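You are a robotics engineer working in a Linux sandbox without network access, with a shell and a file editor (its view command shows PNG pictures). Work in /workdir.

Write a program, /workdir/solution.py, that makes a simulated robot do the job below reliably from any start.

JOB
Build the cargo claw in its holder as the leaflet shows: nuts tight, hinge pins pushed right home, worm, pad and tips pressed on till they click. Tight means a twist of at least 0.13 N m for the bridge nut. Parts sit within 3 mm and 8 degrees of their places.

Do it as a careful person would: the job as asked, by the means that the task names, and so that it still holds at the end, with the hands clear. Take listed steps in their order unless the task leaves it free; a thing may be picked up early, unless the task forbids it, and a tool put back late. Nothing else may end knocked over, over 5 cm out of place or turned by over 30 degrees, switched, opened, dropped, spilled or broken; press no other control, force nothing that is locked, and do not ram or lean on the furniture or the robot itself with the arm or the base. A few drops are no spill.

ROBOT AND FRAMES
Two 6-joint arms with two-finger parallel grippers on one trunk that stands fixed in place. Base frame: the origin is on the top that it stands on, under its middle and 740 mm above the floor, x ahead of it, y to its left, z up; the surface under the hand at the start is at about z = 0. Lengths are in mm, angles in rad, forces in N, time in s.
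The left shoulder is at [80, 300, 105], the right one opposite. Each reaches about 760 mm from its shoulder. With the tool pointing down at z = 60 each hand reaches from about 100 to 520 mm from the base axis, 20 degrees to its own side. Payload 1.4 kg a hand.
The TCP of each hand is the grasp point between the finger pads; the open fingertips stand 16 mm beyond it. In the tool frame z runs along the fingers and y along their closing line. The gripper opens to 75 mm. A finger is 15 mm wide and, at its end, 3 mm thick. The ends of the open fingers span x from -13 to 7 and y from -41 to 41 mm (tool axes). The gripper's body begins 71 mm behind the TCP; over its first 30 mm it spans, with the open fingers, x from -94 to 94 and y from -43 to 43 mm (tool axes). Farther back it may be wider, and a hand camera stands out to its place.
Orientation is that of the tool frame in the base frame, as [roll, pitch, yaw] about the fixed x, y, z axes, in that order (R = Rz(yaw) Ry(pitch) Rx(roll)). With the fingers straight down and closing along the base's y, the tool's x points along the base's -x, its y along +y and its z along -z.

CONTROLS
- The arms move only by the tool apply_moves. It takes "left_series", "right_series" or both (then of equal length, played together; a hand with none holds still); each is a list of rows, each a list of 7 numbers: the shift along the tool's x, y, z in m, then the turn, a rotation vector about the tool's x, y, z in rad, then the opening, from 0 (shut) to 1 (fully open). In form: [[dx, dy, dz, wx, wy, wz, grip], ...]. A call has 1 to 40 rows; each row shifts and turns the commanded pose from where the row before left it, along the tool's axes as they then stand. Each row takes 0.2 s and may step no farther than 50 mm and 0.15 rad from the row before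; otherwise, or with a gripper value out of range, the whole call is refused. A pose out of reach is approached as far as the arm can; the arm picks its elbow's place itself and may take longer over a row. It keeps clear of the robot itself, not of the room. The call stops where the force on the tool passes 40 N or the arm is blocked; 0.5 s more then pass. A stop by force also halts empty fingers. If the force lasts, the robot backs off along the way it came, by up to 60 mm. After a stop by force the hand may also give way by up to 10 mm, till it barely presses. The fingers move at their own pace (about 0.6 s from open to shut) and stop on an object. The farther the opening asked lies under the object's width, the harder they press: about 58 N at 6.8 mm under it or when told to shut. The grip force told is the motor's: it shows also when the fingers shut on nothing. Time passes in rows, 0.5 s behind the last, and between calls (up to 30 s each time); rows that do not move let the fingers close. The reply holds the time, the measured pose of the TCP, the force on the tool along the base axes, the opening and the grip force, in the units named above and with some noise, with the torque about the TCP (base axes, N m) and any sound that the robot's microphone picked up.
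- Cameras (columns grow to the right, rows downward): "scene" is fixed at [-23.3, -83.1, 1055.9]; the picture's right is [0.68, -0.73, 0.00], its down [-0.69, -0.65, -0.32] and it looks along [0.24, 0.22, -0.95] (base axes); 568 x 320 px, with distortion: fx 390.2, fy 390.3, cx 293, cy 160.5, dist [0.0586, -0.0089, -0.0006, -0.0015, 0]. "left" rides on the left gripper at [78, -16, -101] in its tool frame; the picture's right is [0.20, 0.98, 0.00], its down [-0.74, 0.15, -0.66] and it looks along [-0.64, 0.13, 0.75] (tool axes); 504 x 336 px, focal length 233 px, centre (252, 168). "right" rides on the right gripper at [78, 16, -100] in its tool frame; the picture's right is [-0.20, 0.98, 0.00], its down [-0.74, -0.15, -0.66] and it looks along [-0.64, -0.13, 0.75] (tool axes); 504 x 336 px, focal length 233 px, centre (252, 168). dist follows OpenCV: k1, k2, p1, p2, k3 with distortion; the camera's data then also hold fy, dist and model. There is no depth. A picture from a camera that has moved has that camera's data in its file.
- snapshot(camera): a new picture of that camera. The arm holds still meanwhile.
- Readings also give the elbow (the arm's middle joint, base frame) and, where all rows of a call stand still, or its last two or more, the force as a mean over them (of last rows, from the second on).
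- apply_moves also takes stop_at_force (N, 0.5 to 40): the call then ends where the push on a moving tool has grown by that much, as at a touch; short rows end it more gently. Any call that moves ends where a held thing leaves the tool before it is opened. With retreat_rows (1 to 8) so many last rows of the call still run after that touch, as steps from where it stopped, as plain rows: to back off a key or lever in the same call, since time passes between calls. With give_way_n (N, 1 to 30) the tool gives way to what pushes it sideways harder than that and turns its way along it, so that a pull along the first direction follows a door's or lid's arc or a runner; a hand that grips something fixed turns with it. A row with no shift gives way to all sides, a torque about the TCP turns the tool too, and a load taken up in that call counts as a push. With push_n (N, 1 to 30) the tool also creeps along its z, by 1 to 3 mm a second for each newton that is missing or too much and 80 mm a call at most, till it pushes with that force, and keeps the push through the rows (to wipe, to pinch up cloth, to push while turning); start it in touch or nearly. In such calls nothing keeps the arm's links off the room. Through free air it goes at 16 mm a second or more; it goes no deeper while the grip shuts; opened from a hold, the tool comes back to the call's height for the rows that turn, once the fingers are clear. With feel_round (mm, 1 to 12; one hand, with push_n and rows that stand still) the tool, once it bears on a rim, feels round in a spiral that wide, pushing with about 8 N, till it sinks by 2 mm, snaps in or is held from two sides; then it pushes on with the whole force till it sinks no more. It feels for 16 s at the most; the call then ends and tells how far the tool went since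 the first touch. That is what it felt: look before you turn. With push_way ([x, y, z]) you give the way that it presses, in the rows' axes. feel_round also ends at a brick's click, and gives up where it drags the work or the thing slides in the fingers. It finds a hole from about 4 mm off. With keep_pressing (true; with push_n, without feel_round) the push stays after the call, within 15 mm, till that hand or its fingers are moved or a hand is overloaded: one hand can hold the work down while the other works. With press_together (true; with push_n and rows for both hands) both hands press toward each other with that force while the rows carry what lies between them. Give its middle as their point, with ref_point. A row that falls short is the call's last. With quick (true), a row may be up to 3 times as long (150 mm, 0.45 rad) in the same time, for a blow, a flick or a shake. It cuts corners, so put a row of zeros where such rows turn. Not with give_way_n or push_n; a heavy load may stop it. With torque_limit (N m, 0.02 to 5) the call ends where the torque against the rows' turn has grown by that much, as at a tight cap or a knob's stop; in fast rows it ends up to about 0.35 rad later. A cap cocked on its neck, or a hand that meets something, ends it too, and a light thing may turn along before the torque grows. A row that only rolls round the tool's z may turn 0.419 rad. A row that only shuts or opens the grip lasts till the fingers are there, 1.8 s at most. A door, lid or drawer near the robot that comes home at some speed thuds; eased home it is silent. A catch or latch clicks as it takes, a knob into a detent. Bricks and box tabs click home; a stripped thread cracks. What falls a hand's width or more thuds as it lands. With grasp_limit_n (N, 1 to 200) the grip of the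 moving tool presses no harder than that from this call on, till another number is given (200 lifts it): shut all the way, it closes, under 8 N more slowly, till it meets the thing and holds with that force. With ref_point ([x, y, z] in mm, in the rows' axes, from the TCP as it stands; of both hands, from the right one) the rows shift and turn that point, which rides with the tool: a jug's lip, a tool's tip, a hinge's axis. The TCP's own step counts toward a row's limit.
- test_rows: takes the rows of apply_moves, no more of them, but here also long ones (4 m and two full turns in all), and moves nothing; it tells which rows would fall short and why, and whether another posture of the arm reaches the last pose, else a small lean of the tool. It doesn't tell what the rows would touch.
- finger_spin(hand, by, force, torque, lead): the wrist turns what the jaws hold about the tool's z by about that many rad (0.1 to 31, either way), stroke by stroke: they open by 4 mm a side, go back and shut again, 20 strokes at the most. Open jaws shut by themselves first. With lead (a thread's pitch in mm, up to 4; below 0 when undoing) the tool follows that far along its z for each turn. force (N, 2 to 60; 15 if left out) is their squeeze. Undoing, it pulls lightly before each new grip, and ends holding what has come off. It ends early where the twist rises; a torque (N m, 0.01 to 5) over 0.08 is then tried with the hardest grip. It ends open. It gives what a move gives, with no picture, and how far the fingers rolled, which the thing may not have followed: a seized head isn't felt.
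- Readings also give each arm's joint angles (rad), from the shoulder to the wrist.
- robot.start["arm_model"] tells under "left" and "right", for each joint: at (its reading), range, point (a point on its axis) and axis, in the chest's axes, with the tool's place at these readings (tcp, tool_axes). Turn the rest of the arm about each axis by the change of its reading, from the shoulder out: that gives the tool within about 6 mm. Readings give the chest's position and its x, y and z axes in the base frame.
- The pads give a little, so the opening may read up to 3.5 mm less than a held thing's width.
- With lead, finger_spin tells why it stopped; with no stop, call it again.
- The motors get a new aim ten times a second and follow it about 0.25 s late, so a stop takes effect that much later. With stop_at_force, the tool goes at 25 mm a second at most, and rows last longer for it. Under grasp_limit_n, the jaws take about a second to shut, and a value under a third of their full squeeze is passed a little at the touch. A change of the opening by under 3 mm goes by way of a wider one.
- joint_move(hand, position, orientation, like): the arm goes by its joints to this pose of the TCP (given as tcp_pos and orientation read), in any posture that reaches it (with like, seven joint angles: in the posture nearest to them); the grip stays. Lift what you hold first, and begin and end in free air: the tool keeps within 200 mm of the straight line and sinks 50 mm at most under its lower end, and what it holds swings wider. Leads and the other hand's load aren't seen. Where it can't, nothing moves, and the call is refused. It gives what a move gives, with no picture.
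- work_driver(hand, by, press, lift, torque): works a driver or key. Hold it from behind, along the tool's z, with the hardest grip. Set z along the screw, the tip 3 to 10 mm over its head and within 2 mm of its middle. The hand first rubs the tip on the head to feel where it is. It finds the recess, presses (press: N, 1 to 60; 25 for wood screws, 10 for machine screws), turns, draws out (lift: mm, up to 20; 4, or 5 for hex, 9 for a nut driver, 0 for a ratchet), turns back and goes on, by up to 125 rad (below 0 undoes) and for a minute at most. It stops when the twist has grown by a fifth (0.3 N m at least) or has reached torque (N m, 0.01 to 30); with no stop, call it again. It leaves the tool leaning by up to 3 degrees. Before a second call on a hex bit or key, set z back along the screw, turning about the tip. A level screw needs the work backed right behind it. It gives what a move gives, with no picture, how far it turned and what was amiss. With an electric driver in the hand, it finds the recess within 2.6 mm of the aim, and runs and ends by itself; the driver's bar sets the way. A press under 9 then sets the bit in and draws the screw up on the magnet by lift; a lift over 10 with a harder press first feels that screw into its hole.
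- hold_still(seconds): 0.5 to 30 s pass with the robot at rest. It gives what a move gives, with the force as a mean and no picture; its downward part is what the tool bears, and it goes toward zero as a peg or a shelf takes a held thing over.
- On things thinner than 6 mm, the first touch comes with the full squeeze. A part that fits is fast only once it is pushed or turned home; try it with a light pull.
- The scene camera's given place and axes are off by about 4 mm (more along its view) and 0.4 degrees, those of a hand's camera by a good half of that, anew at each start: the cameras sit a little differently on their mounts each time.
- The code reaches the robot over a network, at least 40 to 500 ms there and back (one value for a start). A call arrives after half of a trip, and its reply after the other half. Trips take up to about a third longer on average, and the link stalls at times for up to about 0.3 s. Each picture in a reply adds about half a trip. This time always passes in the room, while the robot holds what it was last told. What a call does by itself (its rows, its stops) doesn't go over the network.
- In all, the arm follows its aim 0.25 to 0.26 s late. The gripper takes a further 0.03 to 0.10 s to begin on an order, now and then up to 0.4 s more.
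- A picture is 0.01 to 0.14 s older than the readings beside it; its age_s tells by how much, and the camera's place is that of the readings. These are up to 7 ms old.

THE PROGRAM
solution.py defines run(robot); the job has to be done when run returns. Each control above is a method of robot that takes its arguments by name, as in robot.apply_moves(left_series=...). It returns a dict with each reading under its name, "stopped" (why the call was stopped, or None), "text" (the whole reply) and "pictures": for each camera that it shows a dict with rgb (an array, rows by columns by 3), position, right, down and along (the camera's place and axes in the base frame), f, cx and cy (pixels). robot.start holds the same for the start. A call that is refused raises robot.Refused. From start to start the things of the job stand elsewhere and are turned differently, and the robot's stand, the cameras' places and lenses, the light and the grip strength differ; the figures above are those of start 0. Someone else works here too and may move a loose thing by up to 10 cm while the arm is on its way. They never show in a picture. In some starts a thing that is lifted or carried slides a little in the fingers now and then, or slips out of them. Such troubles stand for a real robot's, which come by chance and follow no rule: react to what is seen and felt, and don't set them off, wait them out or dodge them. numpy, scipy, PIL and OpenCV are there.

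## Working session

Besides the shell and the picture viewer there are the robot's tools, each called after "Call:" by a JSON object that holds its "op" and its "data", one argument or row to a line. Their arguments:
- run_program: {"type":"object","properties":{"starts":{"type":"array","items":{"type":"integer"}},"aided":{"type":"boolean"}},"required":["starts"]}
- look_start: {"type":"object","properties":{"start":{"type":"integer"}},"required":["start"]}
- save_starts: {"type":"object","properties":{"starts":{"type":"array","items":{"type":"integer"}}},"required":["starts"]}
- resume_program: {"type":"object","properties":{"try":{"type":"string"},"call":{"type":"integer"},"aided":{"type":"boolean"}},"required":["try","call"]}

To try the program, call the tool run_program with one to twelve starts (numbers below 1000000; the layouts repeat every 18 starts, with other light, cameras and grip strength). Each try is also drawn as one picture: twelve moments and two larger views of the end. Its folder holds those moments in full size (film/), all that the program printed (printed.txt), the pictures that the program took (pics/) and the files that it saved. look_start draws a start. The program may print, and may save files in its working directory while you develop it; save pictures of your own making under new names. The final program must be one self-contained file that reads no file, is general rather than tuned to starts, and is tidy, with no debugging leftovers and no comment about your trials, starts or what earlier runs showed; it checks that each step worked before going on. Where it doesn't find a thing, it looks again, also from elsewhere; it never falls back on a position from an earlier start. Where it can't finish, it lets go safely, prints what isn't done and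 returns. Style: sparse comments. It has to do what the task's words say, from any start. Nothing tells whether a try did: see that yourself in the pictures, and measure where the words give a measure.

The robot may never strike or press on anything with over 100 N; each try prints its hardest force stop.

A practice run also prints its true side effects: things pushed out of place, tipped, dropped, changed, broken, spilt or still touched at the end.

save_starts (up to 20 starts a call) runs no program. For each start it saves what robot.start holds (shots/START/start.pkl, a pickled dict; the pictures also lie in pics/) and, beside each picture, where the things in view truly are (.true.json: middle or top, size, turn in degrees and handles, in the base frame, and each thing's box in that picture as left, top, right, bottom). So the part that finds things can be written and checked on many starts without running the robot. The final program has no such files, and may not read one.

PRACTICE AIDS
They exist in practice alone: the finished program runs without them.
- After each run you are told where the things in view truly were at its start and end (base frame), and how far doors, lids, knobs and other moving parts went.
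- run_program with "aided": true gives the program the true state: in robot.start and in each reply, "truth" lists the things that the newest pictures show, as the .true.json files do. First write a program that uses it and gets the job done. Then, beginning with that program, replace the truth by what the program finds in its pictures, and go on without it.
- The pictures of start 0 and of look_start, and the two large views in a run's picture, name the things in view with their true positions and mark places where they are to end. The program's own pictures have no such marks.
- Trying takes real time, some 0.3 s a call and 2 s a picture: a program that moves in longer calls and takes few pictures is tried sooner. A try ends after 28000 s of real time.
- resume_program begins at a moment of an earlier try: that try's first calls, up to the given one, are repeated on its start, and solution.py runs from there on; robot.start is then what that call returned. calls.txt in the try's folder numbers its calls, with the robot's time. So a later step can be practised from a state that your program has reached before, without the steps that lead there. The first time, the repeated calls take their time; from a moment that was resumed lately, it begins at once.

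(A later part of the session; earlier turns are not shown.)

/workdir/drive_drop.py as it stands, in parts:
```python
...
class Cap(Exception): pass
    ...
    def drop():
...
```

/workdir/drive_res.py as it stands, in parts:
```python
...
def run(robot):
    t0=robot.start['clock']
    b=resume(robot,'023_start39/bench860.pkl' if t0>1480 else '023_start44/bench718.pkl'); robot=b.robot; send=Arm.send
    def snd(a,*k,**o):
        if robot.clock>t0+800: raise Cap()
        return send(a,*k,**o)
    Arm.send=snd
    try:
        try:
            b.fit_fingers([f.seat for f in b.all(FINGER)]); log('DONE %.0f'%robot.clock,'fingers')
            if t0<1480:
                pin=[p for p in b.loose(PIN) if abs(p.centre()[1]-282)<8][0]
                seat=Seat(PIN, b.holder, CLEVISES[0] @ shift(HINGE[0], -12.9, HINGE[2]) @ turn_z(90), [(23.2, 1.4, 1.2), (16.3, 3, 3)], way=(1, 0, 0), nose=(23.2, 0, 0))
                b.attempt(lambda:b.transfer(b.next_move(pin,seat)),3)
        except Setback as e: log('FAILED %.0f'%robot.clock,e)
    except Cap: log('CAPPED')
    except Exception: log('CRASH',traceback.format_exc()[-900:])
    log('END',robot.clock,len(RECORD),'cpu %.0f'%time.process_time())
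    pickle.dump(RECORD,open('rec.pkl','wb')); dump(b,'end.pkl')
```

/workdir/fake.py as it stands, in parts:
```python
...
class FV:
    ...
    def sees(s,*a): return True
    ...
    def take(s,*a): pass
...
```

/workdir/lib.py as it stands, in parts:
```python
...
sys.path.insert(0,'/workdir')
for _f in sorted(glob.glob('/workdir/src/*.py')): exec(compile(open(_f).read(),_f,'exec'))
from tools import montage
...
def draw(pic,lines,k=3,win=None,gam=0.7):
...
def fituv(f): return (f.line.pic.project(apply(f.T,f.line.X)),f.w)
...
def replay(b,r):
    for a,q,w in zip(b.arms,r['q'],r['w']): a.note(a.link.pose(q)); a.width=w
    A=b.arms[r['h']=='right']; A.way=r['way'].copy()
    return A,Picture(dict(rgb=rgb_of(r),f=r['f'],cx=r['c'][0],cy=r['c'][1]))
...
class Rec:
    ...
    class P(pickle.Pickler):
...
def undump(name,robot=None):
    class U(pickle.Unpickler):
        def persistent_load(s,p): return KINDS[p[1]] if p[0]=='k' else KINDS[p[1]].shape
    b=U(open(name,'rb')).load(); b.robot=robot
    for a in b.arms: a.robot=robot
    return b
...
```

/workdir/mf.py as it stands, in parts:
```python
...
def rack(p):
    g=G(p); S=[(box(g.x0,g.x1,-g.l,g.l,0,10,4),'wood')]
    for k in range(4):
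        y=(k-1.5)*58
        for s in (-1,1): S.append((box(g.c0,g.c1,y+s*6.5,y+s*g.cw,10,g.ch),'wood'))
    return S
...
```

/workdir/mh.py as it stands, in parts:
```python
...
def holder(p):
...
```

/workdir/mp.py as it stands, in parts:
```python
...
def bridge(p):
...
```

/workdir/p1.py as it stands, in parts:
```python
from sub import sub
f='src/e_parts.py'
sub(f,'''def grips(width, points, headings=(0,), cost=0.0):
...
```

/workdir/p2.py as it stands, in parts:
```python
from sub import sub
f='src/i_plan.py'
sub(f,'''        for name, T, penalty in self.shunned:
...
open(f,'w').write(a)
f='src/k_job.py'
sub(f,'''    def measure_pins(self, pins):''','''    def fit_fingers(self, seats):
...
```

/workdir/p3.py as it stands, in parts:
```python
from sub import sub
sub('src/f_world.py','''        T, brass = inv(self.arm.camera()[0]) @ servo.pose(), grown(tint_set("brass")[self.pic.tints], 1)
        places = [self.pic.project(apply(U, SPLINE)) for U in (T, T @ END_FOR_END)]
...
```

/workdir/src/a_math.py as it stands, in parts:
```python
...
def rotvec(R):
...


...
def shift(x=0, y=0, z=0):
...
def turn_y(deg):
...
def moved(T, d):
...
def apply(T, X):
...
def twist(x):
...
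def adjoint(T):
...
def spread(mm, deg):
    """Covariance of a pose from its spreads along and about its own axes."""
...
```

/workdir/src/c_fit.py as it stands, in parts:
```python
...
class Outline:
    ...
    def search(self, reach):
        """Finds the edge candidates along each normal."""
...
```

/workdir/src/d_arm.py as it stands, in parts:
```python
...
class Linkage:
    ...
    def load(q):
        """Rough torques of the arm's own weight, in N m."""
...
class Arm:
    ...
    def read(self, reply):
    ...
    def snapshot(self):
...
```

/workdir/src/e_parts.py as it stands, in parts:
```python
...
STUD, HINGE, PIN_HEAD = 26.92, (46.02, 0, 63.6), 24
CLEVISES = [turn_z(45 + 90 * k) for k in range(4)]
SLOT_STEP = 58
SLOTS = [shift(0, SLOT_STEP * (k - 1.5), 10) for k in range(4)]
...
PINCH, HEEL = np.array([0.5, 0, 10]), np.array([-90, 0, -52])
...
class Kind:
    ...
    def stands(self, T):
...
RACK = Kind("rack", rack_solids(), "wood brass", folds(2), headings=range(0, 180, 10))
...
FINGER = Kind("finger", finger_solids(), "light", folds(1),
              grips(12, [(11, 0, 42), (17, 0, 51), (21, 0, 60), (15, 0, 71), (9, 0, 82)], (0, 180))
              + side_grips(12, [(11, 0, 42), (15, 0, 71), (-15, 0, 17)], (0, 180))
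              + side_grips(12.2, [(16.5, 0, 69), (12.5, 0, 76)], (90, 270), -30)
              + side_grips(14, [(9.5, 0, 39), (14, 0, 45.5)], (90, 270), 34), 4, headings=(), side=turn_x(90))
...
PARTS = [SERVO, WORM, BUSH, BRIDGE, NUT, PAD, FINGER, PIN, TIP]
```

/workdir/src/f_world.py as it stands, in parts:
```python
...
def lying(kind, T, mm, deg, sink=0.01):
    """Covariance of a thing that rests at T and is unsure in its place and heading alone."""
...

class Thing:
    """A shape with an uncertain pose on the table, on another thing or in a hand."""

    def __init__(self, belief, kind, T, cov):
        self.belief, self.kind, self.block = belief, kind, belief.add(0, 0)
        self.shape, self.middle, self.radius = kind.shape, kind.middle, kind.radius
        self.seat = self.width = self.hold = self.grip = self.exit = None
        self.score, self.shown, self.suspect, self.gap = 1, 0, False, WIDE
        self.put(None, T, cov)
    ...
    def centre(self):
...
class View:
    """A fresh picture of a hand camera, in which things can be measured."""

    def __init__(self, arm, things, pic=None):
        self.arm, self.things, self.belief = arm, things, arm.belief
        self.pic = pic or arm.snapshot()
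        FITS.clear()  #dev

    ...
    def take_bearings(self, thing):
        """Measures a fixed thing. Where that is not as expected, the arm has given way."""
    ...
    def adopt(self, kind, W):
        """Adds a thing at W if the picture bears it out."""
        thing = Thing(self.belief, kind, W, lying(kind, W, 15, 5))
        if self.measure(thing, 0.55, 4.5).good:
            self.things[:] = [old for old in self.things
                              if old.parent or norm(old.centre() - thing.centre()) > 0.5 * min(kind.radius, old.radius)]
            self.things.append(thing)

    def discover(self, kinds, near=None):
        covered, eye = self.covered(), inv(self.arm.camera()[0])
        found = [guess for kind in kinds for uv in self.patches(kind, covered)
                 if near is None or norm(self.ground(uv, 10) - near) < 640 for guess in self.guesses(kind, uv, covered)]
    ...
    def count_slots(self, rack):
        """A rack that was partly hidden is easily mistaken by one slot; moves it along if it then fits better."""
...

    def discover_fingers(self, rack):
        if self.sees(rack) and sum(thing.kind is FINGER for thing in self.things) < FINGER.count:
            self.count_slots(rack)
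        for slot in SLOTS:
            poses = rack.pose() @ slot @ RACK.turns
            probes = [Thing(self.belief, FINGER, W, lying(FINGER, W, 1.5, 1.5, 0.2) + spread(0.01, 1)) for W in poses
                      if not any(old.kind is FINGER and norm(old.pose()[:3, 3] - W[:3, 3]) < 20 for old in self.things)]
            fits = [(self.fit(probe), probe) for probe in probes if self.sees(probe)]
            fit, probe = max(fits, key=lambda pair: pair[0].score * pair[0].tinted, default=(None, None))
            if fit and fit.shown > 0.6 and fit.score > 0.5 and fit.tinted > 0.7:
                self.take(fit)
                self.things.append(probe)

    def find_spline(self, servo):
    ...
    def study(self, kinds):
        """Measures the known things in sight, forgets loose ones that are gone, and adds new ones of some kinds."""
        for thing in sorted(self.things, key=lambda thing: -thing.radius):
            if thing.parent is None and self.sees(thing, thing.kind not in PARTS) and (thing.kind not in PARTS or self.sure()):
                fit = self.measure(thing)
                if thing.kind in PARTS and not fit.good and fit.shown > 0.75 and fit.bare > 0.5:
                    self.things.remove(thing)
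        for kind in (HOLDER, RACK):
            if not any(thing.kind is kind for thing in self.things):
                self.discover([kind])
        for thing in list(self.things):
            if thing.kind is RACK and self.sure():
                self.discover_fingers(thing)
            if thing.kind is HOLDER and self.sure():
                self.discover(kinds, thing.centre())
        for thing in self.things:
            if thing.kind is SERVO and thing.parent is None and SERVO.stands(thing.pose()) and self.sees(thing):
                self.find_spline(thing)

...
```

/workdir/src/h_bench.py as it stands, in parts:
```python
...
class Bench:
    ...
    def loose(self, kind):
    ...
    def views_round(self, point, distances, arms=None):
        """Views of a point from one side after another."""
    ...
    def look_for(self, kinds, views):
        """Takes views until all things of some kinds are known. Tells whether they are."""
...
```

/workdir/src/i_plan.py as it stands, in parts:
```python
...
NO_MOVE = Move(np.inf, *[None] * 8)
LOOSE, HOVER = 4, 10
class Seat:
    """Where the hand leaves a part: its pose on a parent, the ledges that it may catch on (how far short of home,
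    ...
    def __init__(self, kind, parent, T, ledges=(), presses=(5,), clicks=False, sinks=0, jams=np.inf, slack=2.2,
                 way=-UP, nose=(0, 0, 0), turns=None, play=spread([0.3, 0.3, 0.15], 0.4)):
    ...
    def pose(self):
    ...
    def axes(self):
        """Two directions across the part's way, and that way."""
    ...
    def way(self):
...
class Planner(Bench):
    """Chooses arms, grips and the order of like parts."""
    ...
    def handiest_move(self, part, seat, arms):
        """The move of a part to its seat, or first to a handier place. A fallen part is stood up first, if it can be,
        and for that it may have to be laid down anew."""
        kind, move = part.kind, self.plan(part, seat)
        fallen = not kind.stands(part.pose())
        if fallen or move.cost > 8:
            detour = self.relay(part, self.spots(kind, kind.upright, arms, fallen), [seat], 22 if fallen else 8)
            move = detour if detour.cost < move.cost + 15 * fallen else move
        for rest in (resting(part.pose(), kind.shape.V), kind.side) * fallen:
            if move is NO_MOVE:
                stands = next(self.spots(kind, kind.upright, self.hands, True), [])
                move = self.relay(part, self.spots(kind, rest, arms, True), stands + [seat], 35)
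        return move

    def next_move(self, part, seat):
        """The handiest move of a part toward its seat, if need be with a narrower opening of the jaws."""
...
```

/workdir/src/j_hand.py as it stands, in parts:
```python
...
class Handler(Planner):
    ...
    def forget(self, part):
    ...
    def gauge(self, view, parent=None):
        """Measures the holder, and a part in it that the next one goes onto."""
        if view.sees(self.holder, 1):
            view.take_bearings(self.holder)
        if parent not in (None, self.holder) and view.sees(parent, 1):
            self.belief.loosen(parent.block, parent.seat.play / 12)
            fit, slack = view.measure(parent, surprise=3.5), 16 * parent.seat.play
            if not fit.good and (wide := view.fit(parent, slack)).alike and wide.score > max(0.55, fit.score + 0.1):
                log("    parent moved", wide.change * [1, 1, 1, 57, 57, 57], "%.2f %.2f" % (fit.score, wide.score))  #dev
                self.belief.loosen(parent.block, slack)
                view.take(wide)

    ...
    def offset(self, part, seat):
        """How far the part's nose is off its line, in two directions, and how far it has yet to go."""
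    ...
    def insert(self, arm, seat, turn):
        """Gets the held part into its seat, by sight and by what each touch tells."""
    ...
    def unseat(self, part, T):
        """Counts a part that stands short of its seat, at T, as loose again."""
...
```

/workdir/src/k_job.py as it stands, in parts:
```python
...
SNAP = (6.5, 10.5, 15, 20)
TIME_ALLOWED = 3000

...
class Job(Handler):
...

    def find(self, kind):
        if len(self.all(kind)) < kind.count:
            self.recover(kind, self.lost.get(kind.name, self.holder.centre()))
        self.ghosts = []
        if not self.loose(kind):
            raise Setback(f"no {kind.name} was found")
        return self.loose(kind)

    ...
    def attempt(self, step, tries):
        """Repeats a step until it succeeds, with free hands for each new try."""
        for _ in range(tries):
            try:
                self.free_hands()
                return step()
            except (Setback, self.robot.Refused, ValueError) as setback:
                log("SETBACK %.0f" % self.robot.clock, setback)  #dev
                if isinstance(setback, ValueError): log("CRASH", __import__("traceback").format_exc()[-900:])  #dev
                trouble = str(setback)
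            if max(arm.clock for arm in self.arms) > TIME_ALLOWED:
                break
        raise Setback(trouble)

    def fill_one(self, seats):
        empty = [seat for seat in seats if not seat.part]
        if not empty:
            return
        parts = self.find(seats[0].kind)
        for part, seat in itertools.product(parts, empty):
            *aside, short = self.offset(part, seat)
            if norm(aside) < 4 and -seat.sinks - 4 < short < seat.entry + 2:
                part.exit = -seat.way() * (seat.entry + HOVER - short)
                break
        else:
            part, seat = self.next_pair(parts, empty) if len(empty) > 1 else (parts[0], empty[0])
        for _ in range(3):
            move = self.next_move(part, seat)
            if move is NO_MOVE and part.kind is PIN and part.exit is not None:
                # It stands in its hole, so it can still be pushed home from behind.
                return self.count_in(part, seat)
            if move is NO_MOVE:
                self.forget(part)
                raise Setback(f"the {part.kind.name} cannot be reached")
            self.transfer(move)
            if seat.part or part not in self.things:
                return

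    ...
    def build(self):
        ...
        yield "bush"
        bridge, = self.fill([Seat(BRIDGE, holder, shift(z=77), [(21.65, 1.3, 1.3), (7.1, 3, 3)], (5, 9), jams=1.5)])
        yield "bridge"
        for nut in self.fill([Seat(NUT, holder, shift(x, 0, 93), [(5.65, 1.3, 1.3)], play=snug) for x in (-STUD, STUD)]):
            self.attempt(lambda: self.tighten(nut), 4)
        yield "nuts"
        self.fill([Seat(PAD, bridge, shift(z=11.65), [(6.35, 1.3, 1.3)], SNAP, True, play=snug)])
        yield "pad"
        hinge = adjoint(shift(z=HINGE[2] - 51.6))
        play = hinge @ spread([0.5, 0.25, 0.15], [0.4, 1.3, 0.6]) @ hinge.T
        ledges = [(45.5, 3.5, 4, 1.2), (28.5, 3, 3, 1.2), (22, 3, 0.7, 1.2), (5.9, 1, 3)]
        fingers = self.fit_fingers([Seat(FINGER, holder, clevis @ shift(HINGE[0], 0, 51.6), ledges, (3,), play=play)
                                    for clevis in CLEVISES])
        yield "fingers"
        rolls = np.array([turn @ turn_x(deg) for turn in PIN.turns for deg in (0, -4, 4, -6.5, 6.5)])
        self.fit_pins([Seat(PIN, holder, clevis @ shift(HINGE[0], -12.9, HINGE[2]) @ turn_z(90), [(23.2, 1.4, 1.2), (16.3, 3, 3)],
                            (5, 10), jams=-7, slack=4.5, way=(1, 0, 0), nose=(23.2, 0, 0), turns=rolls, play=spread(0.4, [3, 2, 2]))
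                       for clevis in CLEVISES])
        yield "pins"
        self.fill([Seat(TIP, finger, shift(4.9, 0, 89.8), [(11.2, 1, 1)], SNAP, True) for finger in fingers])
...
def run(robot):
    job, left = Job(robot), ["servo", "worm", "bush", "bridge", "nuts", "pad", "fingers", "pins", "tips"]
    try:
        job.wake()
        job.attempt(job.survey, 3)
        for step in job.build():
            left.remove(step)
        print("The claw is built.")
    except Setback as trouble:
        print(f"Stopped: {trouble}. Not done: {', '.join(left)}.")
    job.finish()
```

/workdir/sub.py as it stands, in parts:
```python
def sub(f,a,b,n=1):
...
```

```bash
cd /workdir && grep -n "class Belief" -A42 src/*.py | cut -d- -f3- | head -60; cat > t50.py <<'E'
from lib import *
d='runs/024_start44/'
b=undump(d+'bench718.pkl'); rec=pickle.load(open(d+'rec.pkl','rb'))
fs=b.all(FINGER); f=min(fs,key=lambda f:norm(f.centre()[:2]-[357,101]))
print([x.centre() for x in fs], f.centre())
HZ=HINGE[2]-51.6
ims=[]
for k in range(4):
    r=rec[k]; A,pic=replay(b,r); v=View(A,b.things,pic)
    if v.sees(b.holder,1): v.take_bearings(b.holder)
    o=f.origin; res=[]
    hinge=adjoint(shift(z=HZ)); cov=hinge@spread([1.5,0.2,2],[1,5,1])@hinge.T
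    t=time.time()
    for tilt in (-32,-24,-16,-8,0,8,16,24,32):
        f.origin=o@shift(z=HZ+2)@turn_y(tilt)@shift(z=-HZ)
        fit=v.fit(f,cov); W=f.pose()@twist(fit.change)
        res.append((fit.score,tilt,fit,W))
        L=inv(f.seat.pose())@W
        print(k,tilt,'%.2f'%fit.score,fit.alike,'%.2f %.2f'%(fit.tinted,fit.shown),apply(W,FINGER.middle),np.degrees(rotvec(L[:3,:3])),apply(L,(0,0,HZ))-[0,0,HZ])
    print(time.time()-t)
    f.origin=o
    s,tilt,fit,W=max(res,key=lambda r:r[0])
    ims.append(draw(pic,[fituv(fit)],k=2))
cv2.imwrite('v/a.png',np.vstack([np.hstack(ims[:2]),np.hstack(ims[2:])]))
E
OMP_NUM_THREADS=1 python t50.py
```

```text
src/d_arm.py:7:class Belief:
    """Mean and covariance of all the small unknowns: the arms' errors and the poses of things."""

    def __init__(self):
        self.x, self.P = np.zeros(0), np.zeros((0, 0))

    def add(self, mean, sd):
        first = len(self.x)
        self.x = np.r_[self.x, np.ones(6) * mean]
        self.P = np.pad(self.P, (0, 6))
        self.P[first:, first:] = np.diag((np.ones(6) * sd) ** 2)
        return slice(first, first + 6)

    def reset(self, block, cov):
        self.x[block] = self.P[block] = self.P[:, block] = 0
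        self.P[block, block] = cov

    def fade(self, block, keep, sd):
        self.x[block] *= keep
        self.P[block] *= keep
        self.P[:, block] *= keep
        self.P[block, block] += np.diag(sd ** 2) * (1 - keep ** 2)

    def loosen(self, block, cov):
        self.P[block, block] += cov

    def tie(self, block, H):
        """Adds H @ x to a block."""
        F = np.eye(len(self.x))
        F[block] += H
        self.x, self.P = F @ self.x, F @ self.P @ F.T

    def learn(self, h, change, sd):
        """Takes in one reading, which puts h @ x higher by change."""
        gain = self.P @ h / (h @ self.P @ h + sd ** 2)
        self.x += gain * change
        self.P -= np.outer(gain, h @ self.P)

    def absorb(self, H, before, change, after):
        """Takes in that H @ x has moved by change and its covariance has shrunk from before to after."""
        K = np.linalg.solve(before, H @ self.P).T
        self.x += K @ change
        self.P -= K @ (before - after) @ K.T
[array([295.26, 165.02, 102.11]), array([358.  , 101.95, 102.1 ]), array([357.96, 164.72, 102.09]), array([294.54, 101.84, 102.09])] [358.   101.95 102.1 ]
0 -32 0.63 True 1.00 0.96 [341.87 117.16 100.23] [ -0.04 -31.89  -0.9 ] [-2.05 -0.87  4.73]
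0 -24 0.64 True 1.00 0.97 [341.53 117.31 101.25] [  0.1  -31.44  -1.01] [-2.64 -0.94  5.58]
0 -16 0.39 True 0.98 0.90 [342.56 116.7   95.48] [  1.19 -18.69   1.99] [-9.1   0.55 -4.1 ]
0 -8 0.36 True 0.99 0.98 [346.44 106.37 111.94] [ 3.43 -9.14 -0.38] [-5.19 -2.8  10.64]
0 0 0.32 True 0.82 0.95 [353.58 103.68 104.72] [0.76 0.17 1.5 ] [-4.47 -1.35  2.62]
0 8 0.32 True 0.89 0.94 [352.99 102.28 104.24] [3.16 2.68 2.31] [-5.61 -1.16  2.17]
0 16 0.27 True 0.62 0.97 [359.06  95.64 107.29] [ 3.56 10.88  2.6 ] [-2.13 -1.42  5.68]
0 24 0.25 True 0.58 1.00 [359.81  95.2  107.01] [ 3.09 12.61  2.51] [-2.43 -1.54  5.57]
0 32 0.24 True 0.58 0.98 [359.52  94.94 109.06] [ 3.21 16.21  2.49] [-4.81 -1.91  8.13]
0.4018852710723877
1 -32 0.67 True 1.00 0.77 [342.22 118.66 101.99] [ -0.8  -31.31  -1.55] [-3.18 -0.17  6.29]
1 -24 0.68 True 1.00 0.78 [342.3  118.86 102.25] [ -0.77 -31.28  -1.66] [-3.29  0.02  6.53]
1 -16 0.26 True 0.94 0.76 [346.05 115.35  99.98] [ -3.52 -24.63  -0.83] [-2.03 -1.39  2.08]
1 -8 0.13 True 0.60 0.74 [351.26 111.06  99.06] [ -3.63 -11.56   0.52] [-3.51 -0.69 -1.89]
1 0 0.11 False 0.20 0.77 [356.92 106.42 102.51] [-0.84 -4.21 -0.75] [-1.09  1.79  0.63]
1 8 0.09 False 0.23 0.77 [358.54 106.2  103.84] [-0.84  0.16 -0.99] [-2.73  2.8   1.75]
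1 16 0.10 False 0.22 0.76 [359.11 105.06 103.  ] [-0.75  2.33 -1.67] [-2.97  2.46  0.88]
1 24 0.11 False 0.21 0.61 [363.66 105.05 103.38] [-1.95 11.49 -1.41] [-5.89  4.95  1.77]
1 32 0.17 False 0.30 0.44 [376.24  87.24  96.4 ] [-1.27 31.54 -2.18] [ 2.94  2.02 -0.79]
0.3379666805267334
2 -32 0.71 True 1.00 0.65 [341.48 117.63 101.29] [  0.26 -32.98  -1.55] [-2.04 -0.77  6.21]
2 -24 0.58 True 0.95 0.62 [343.57 115.45  99.79] [  0.5  -24.81  -0.83] [-3.71 -0.47  1.87]
2 -16 0.45 True 0.93 0.65 [346.3  112.56 102.48] [  0.64 -20.55   0.75] [-2.35 -0.24  3.35]
2 -8 0.40 True 0.79 0.52 [356.38 107.07 104.1 ] [ -5.31 -10.01   2.07] [ 1.97 -0.88  3.01]
2 0 0.42 True 0.70 0.63 [370.86  93.17 108.88] [-3.64 28.94  3.77] [-3.4   0.   10.93]
2 8 0.45 True 0.76 0.69 [371.16  91.07 107.44] [-1.51 28.47  2.85] [-1.49  0.25  9.29]
2 16 0.41 True 0.83 0.50 [359.83 104.23 103.05] [-6.39  4.83  3.58] [-3.42 -1.38  1.19]
2 24 0.45 True 0.73 0.68 [374.06  88.93 103.8 ] [-1.9  28.54  3.47] [2.05 0.45 5.68]
2 32 0.50 True 0.71 0.75 [379.8   82.69  92.2 ] [-0.77 47.21  3.12] [0.35 0.6  1.35]
0.41808509826660156
3 -32 0.66 True 0.94 0.64 [339.54 116.99 102.29] [  0.42 -31.73  -0.06] [-3.66 -2.16  6.74]
3 -24 0.31 True 0.93 0.72 [343.46 116.45 118.72] [ -3.31 -20.28   1.75] [-7.25 -1.93 19.58]
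3 -16 0.27 True 0.88 0.60 [350.03 119.19  95.9 ] [ -2.22 -24.23   1.7 ] [-2.13  5.41 -2.17]
3 -8 0.27 False 0.38 0.69 [364.04 103.8  100.59] [ 0.25 -5.68 -0.57] [ 6.77  5.73 -1.17]
3 0 0.20 False 0.43 0.68 [359.   105.63 102.17] [-0.44 -1.8  -0.26] [-0.68  3.01  0.14]
3 8 0.20 False 0.47 0.71 [361.03 103.4  106.01] [-0.5   4.89 -0.07] [-2.16  2.85  3.92]
3 16 0.15 True 0.58 0.75 [355.97  97.95 118.21] [-1.38 12.94 -0.15] [-7.26 -5.16 16.77]
3 24 0.18 True 0.52 0.86 [359.43  84.86 126.65] [-0.17 24.76  0.35] [ -3.15 -11.2   27.46]
3 32 0.19 False 0.42 0.86 [366.74  84.54 118.92] [-1.43 30.21  1.53] [-1.06 -7.26 21.3 ]
0.4020562171936035
```

View /workdir/v/a.png

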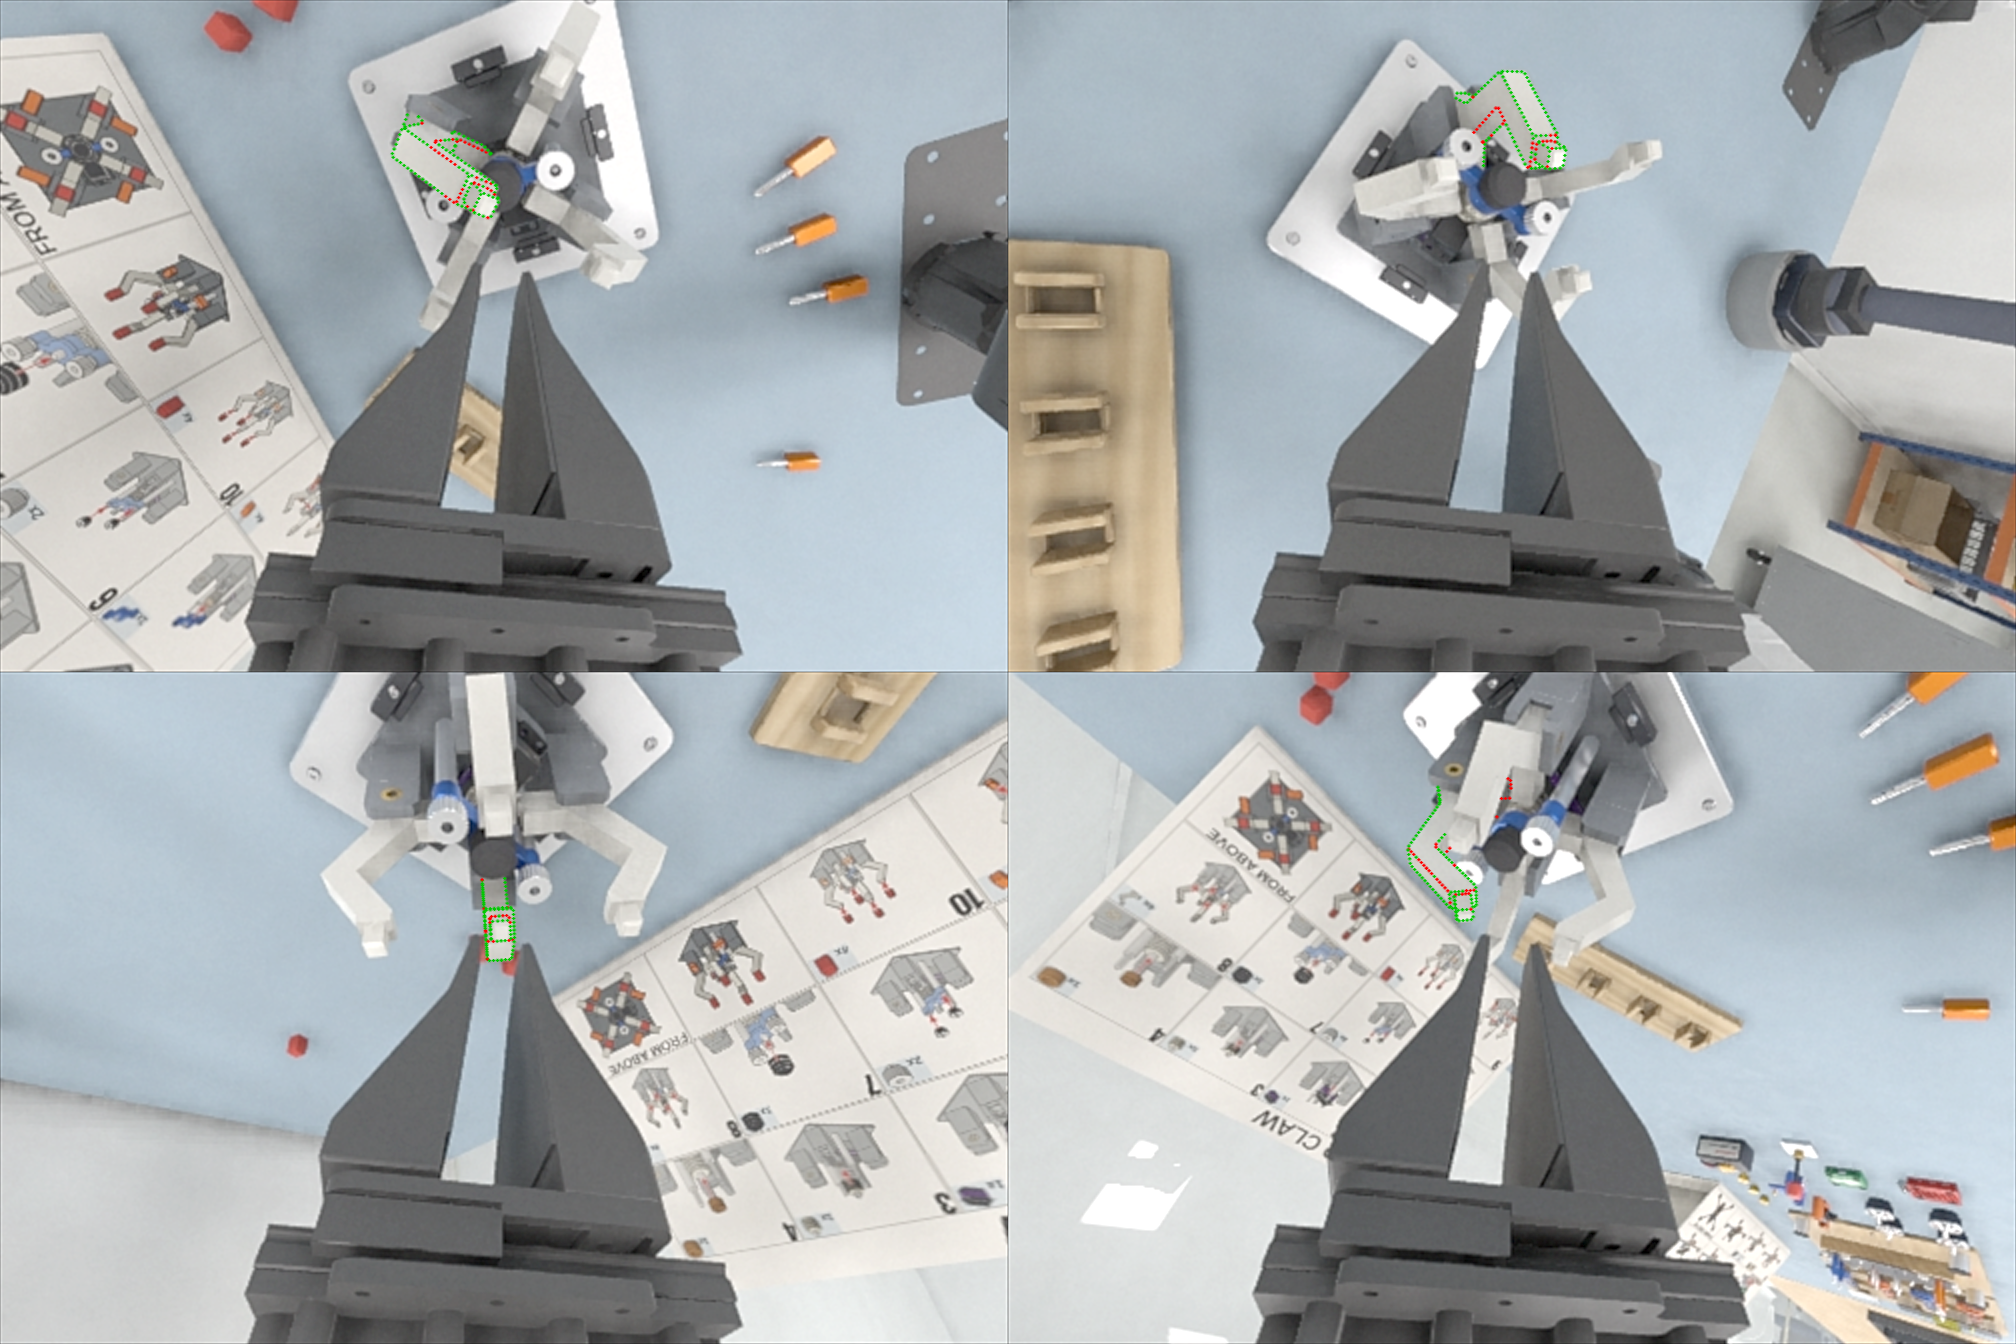

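```bash
cd /workdir && cat > p60.py <<'E'
from sub import sub
sub('src/d_arm.py','''    def reset(self, block, cov):''','''    def drop(self, block):
        """Gives up the block that was added last."""
        self.x, self.P = self.x[:block.start], self.P[:block.start, :block.start]

    def reset(self, block, cov):''')
sub('src/f_world.py','''            self.things.append(thing)

    def discover(''','''            self.things.append(thing)
        else:
            self.belief.drop(thing.block)

    def discover(''')
sub('src/f_world.py','''    def discover_fingers(self, rack):
        if self.sees(rack) and sum(thing.kind is FINGER for thing in self.things) < FINGER.count:
            self.count_slots(rack)
        for slot in SLOTS:
            poses = rack.pose() @ slot @ RACK.turns
            probes = [Thing(self.belief, FINGER, W, lying(FINGER, W, 1.5, 1.5, 0.2) + spread(0.01, 1)) for W in poses
                      if not any(old.kind is FINGER and norm(old.pose()[:3, 3] - W[:3, 3]) < 20 for old in self.things)]
            fits = [(self.fit(probe), probe) for probe in probes if self.sees(probe)]
            fit, probe = max(fits, key=lambda pair: pair[0].score * pair[0].tinted, default=(None, None))
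            if fit and fit.shown > 0.6 and fit.score > 0.5 and fit.tinted > 0.7:
                self.take(fit)
                self.things.append(probe)
''','''    def discover_finger(self, poses, cov, score):
        """Adds a finger in the one of some poses that fits best, unless one is known there or none fits."""
        if any(old.kind is FINGER and norm(old.pose()[:3, 3] - poses[0][:3, 3]) < 20 for old in self.things):
            return
        probe, fits = Thing(self.belief, FINGER, poses[0], cov), []
        for probe.origin in poses:
            if self.sees(probe):
                fits.append((self.fit(probe), probe.origin))
        fit, probe.origin = max(fits, key=lambda pair: pair[0].score * pair[0].tinted, default=(None, None))
        if fit and fit.shown > 0.6 and fit.score > score and fit.tinted > 0.7:
            self.take(fit)
            self.things.append(probe)
        else:
            self.belief.drop(probe.block)

    def discover_racked(self, rack):
        if self.sees(rack) and sum(thing.kind is FINGER for thing in self.things) < FINGER.count:
            self.count_slots(rack)
        for slot in SLOTS:
            poses = rack.pose() @ slot @ RACK.turns
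            self.discover_finger(poses, lying(FINGER, poses[0], 1.5, 1.5, 0.2) + spread(0.01, 1), 0.5)

    def discover_leaning(self, seat):
        """Looks for a finger that has tipped about its hinge in a seat."""
        poses = [moved(seat.pose(), 3 * UP) @ KNUCKLE @ turn_y(tilt) @ inv(KNUCKLE) for tilt in range(-40, 41, 8)]
        self.discover_finger(poses, about_knuckle([2, 0.3, 2.5], [1, 5, 1]), 0.6)
''')
sub('src/f_world.py','self.discover_fingers(thing)','self.discover_racked(thing)')
sub('src/f_world.py','''class Thing:''','''def about_knuckle(mm, deg):
    """Covariance of a finger that is unsure about its hinge hole."""
    return adjoint(KNUCKLE) @ spread(mm, deg) @ adjoint(KNUCKLE).T


class Thing:''')
sub('src/e_parts.py','''SLOT_STEP = 58''','''KNUCKLE = shift(z=12)
SLOT_STEP = 58''')
sub('src/k_job.py','''        hinge = adjoint(shift(z=HINGE[2] - 51.6))
        play = hinge @ spread([0.5, 0.25, 0.15], [0.4, 1.3, 0.6]) @ hinge.T
''','''        play = about_knuckle([0.5, 0.25, 0.15], [0.4, 1.3, 0.6])
''')
sub('src/k_job.py','''Seat(FINGER, holder, clevis @ shift(HINGE[0], 0, 51.6), ledges''','''Seat(FINGER, holder, clevis @ shift(*HINGE) @ inv(KNUCKLE), ledges''')
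sub('src/k_job.py','''    def find(self, kind):
        if len(self.all(kind)) < kind.count:
''','''    def clevis_views(self, seats):
        for view in self.views_round(self.holder.centre() + 60 * UP, (220, 240, 220)):
            for seat in seats:
                view.discover_leaning(seat)
            yield view

    def find(self, seats):
        """The loose parts for some empty seats. Missing ones are looked for."""
        kind = seats[0].kind
        if kind is FINGER:
            self.look_for([kind], self.clevis_views(seats))
        if len(self.all(kind)) < kind.count:
''')
sub('src/k_job.py','''        parts = self.find(seats[0].kind)
        for part, seat in itertools.product(parts, empty):
            *aside, short = self.offset(part, seat)
            if norm(aside) < 4 and -seat.sinks - 4 < short < seat.entry + 2:
                part.exit = -seat.way() * (seat.entry + HOVER - short)
                break
''','''        parts = self.find(empty)
        for part, seat in itertools.product(parts, empty):
            *aside, short = self.offset(part, seat)
            if norm(aside) < (14 if part.kind is FINGER else 4) and -seat.sinks - 4 < short < seat.entry + 2:
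                part.exit = -seat.way() * (seat.entry + HOVER - short)
                if part.kind is FINGER:
                    # One that has tipped inward comes out slantwise, or its teeth would catch under the bridge.
                    part.exit += 28 * max(-part.pose()[:3, 2] @ seat.axes()[0], 0) * seat.axes()[0]
                break
''')
sub('src/i_plan.py','''        fallen = not kind.stands(part.pose())
''','''        fallen = not kind.stands(part.pose()) and (part.exit is None or move is NO_MOVE)
''')
sub('src/k_job.py','''                trouble = str(setback)
''','''                trouble = str(setback)
                print(f"Setback at {self.clock():.0f} s: {trouble}.")
''')
sub('src/k_job.py','''            if max(arm.clock for arm in self.arms) > TIME_ALLOWED:''','''            if self.clock() > TIME_ALLOWED:''')
sub('src/k_job.py','''    def clevis_views(''','''    def clock(self):
        return max(arm.clock for arm in self.arms)

    def clevis_views(''')
sub('src/k_job.py','''            left.remove(step)
''','''            left.remove(step)
            print(f"Done at {job.clock():.0f} s: {step}.")
''')
sub('src/k_job.py','TIME_ALLOWED = 3000','TIME_ALLOWED = 2500')
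E
python p60.py
cat > t51.py <<'E'
from lib import *
d='runs/024_start44/'
rec=pickle.load(open(d+'rec.pkl','rb'))
for k in range(4):
    b=undump(d+'bench718.pkl')
    fs=b.all(FINGER); f=min(fs,key=lambda f:norm(f.centre()[:2]-[357,101])); seat=f.seat
    b.unseat(f,f.pose()); b.forget(f); b.ghosts=[]
    r=rec[k]; A,pic=replay(b,r); v=View(A,b.things,pic); n=len(b.belief.x)
    v.study(PARTS); v.discover_leaning(seat)
    print(k,n,len(b.belief.x),len(b.all(FINGER)),[(p.centre(),b.offset(p,seat)) for p in b.loose(FINGER)])
    if b.loose(FINGER) and k<2:
        part=b.loose(FINGER)[0]; *aside,short=b.offset(part,seat)
        part.exit = -seat.way() * (seat.entry + HOVER - short); part.exit += 28 * max(-part.pose()[:3, 2] @ seat.axes()[0], 0) * seat.axes()[0]
        Planner.allowed=lambda s,m:True
        t=time.time(); m=b.next_move(part,seat); print(part.exit,m.cost,m.arm and m.arm.name,m.seat is seat,m.arm and (apply(m.hold,PINCH),m.hold[:3,2],m.out),time.time()-t)
E
cat > build.py <<'E'
import glob,re
out=[]
for f in sorted(glob.glob('/workdir/src/*.py')):
    out.append(''.join(l for l in open(f) if not l.rstrip().endswith('#dev')).strip('\n'))
s='\n\n\n'.join(out)+'\n'
s=s.replace('def __init__(self, arm, things, pic=None):','def __init__(self, arm, things):').replace('self.pic = pic or arm.snapshot()','self.pic = arm.snapshot()')
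open('/workdir/solution.py','w').write(s)
E
(OMP_NUM_THREADS=1 timeout 150 python fake.py 8 > fake8.txt 2>&1 &) ; OMP_NUM_THREADS=1 python t51.py; python build.py; python -m pyflakes solution.py 2>&1 | head; python - <<'E'
import ast,builtins,symtable,sys
sys.path.insert(0,'/workdir')
import solution
src=open('/workdir/solution.py').read()
def walk(t):
    for s in t.get_symbols():
        if s.is_global() and s.is_referenced() and not hasattr(solution,s.get_name()) and not hasattr(builtins,s.get_name()): print('UNDEF',t.get_name(),s.get_name())
    for c in t.get_children(): walk(c)
walk(symtable.symtable(src,'s','exec'))
import re
tree=ast.parse(src)
names=[n.name for n in ast.walk(tree) if isinstance(n,(ast.FunctionDef,ast.ClassDef))]+[k for k in vars(solution) if not k.startswith('__')]
print('unused',sorted({n for n in names if len(re.findall(r'\b%s\b'%n,src))<2}))
for i,l in enumerate(src.split('\n')):
    if re.search(r'\bpass\b|#dev',l) and '"""' not in l: print(i+1,l)
print(len(src.split('\n')))
E
```

```text
  slots [ 0.71 -0.06  0.56]
0 600 606 4 [(array([342.44, 117.45,  97.62]), array([ 4.59, -0.29,  4.06]))]
[ 10.53 -10.54  51.44] 3.8179577393948803 left True (array([15.,  0., 71.]), array([ 0.26,  0.  , -0.97]), array([-24.51,  24.9 ,  32.41])) 0.6540625095367432
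  slots [0.72 0.3  0.54]
1 600 606 4 [(array([342.21, 117.66, 100.11]), array([ 4.9 , -0.19,  6.96]))]
[ 10.77 -10.78  48.54] 3.8761461718409755 left True (array([21.,  0., 60.]), array([ 0.17,  0.  , -0.98]), array([-28.32,  28.43,  43.09])) 0.6780540943145752
2 600 606 4 [(array([343.3 , 116.06,  98.34]), array([ 6.49, -0.11,  4.92]))]
  slots [0.72 0.39 0.36]
3 600 606 4 [(array([342.65, 117.47,  99.67]), array([4.26, 0.07, 5.81]))]
python3.13: No module named pyflakes
UNDEF top k
UNDEF top name
UNDEF top colour
UNDEF top steady
UNDEF top names
UNDEF top side
UNDEF top y
UNDEF top x
UNDEF top z
UNDEF top tilt
UNDEF top way
UNDEF top roll
unused ['__len__', 'wrap']
749             pass
2792
```

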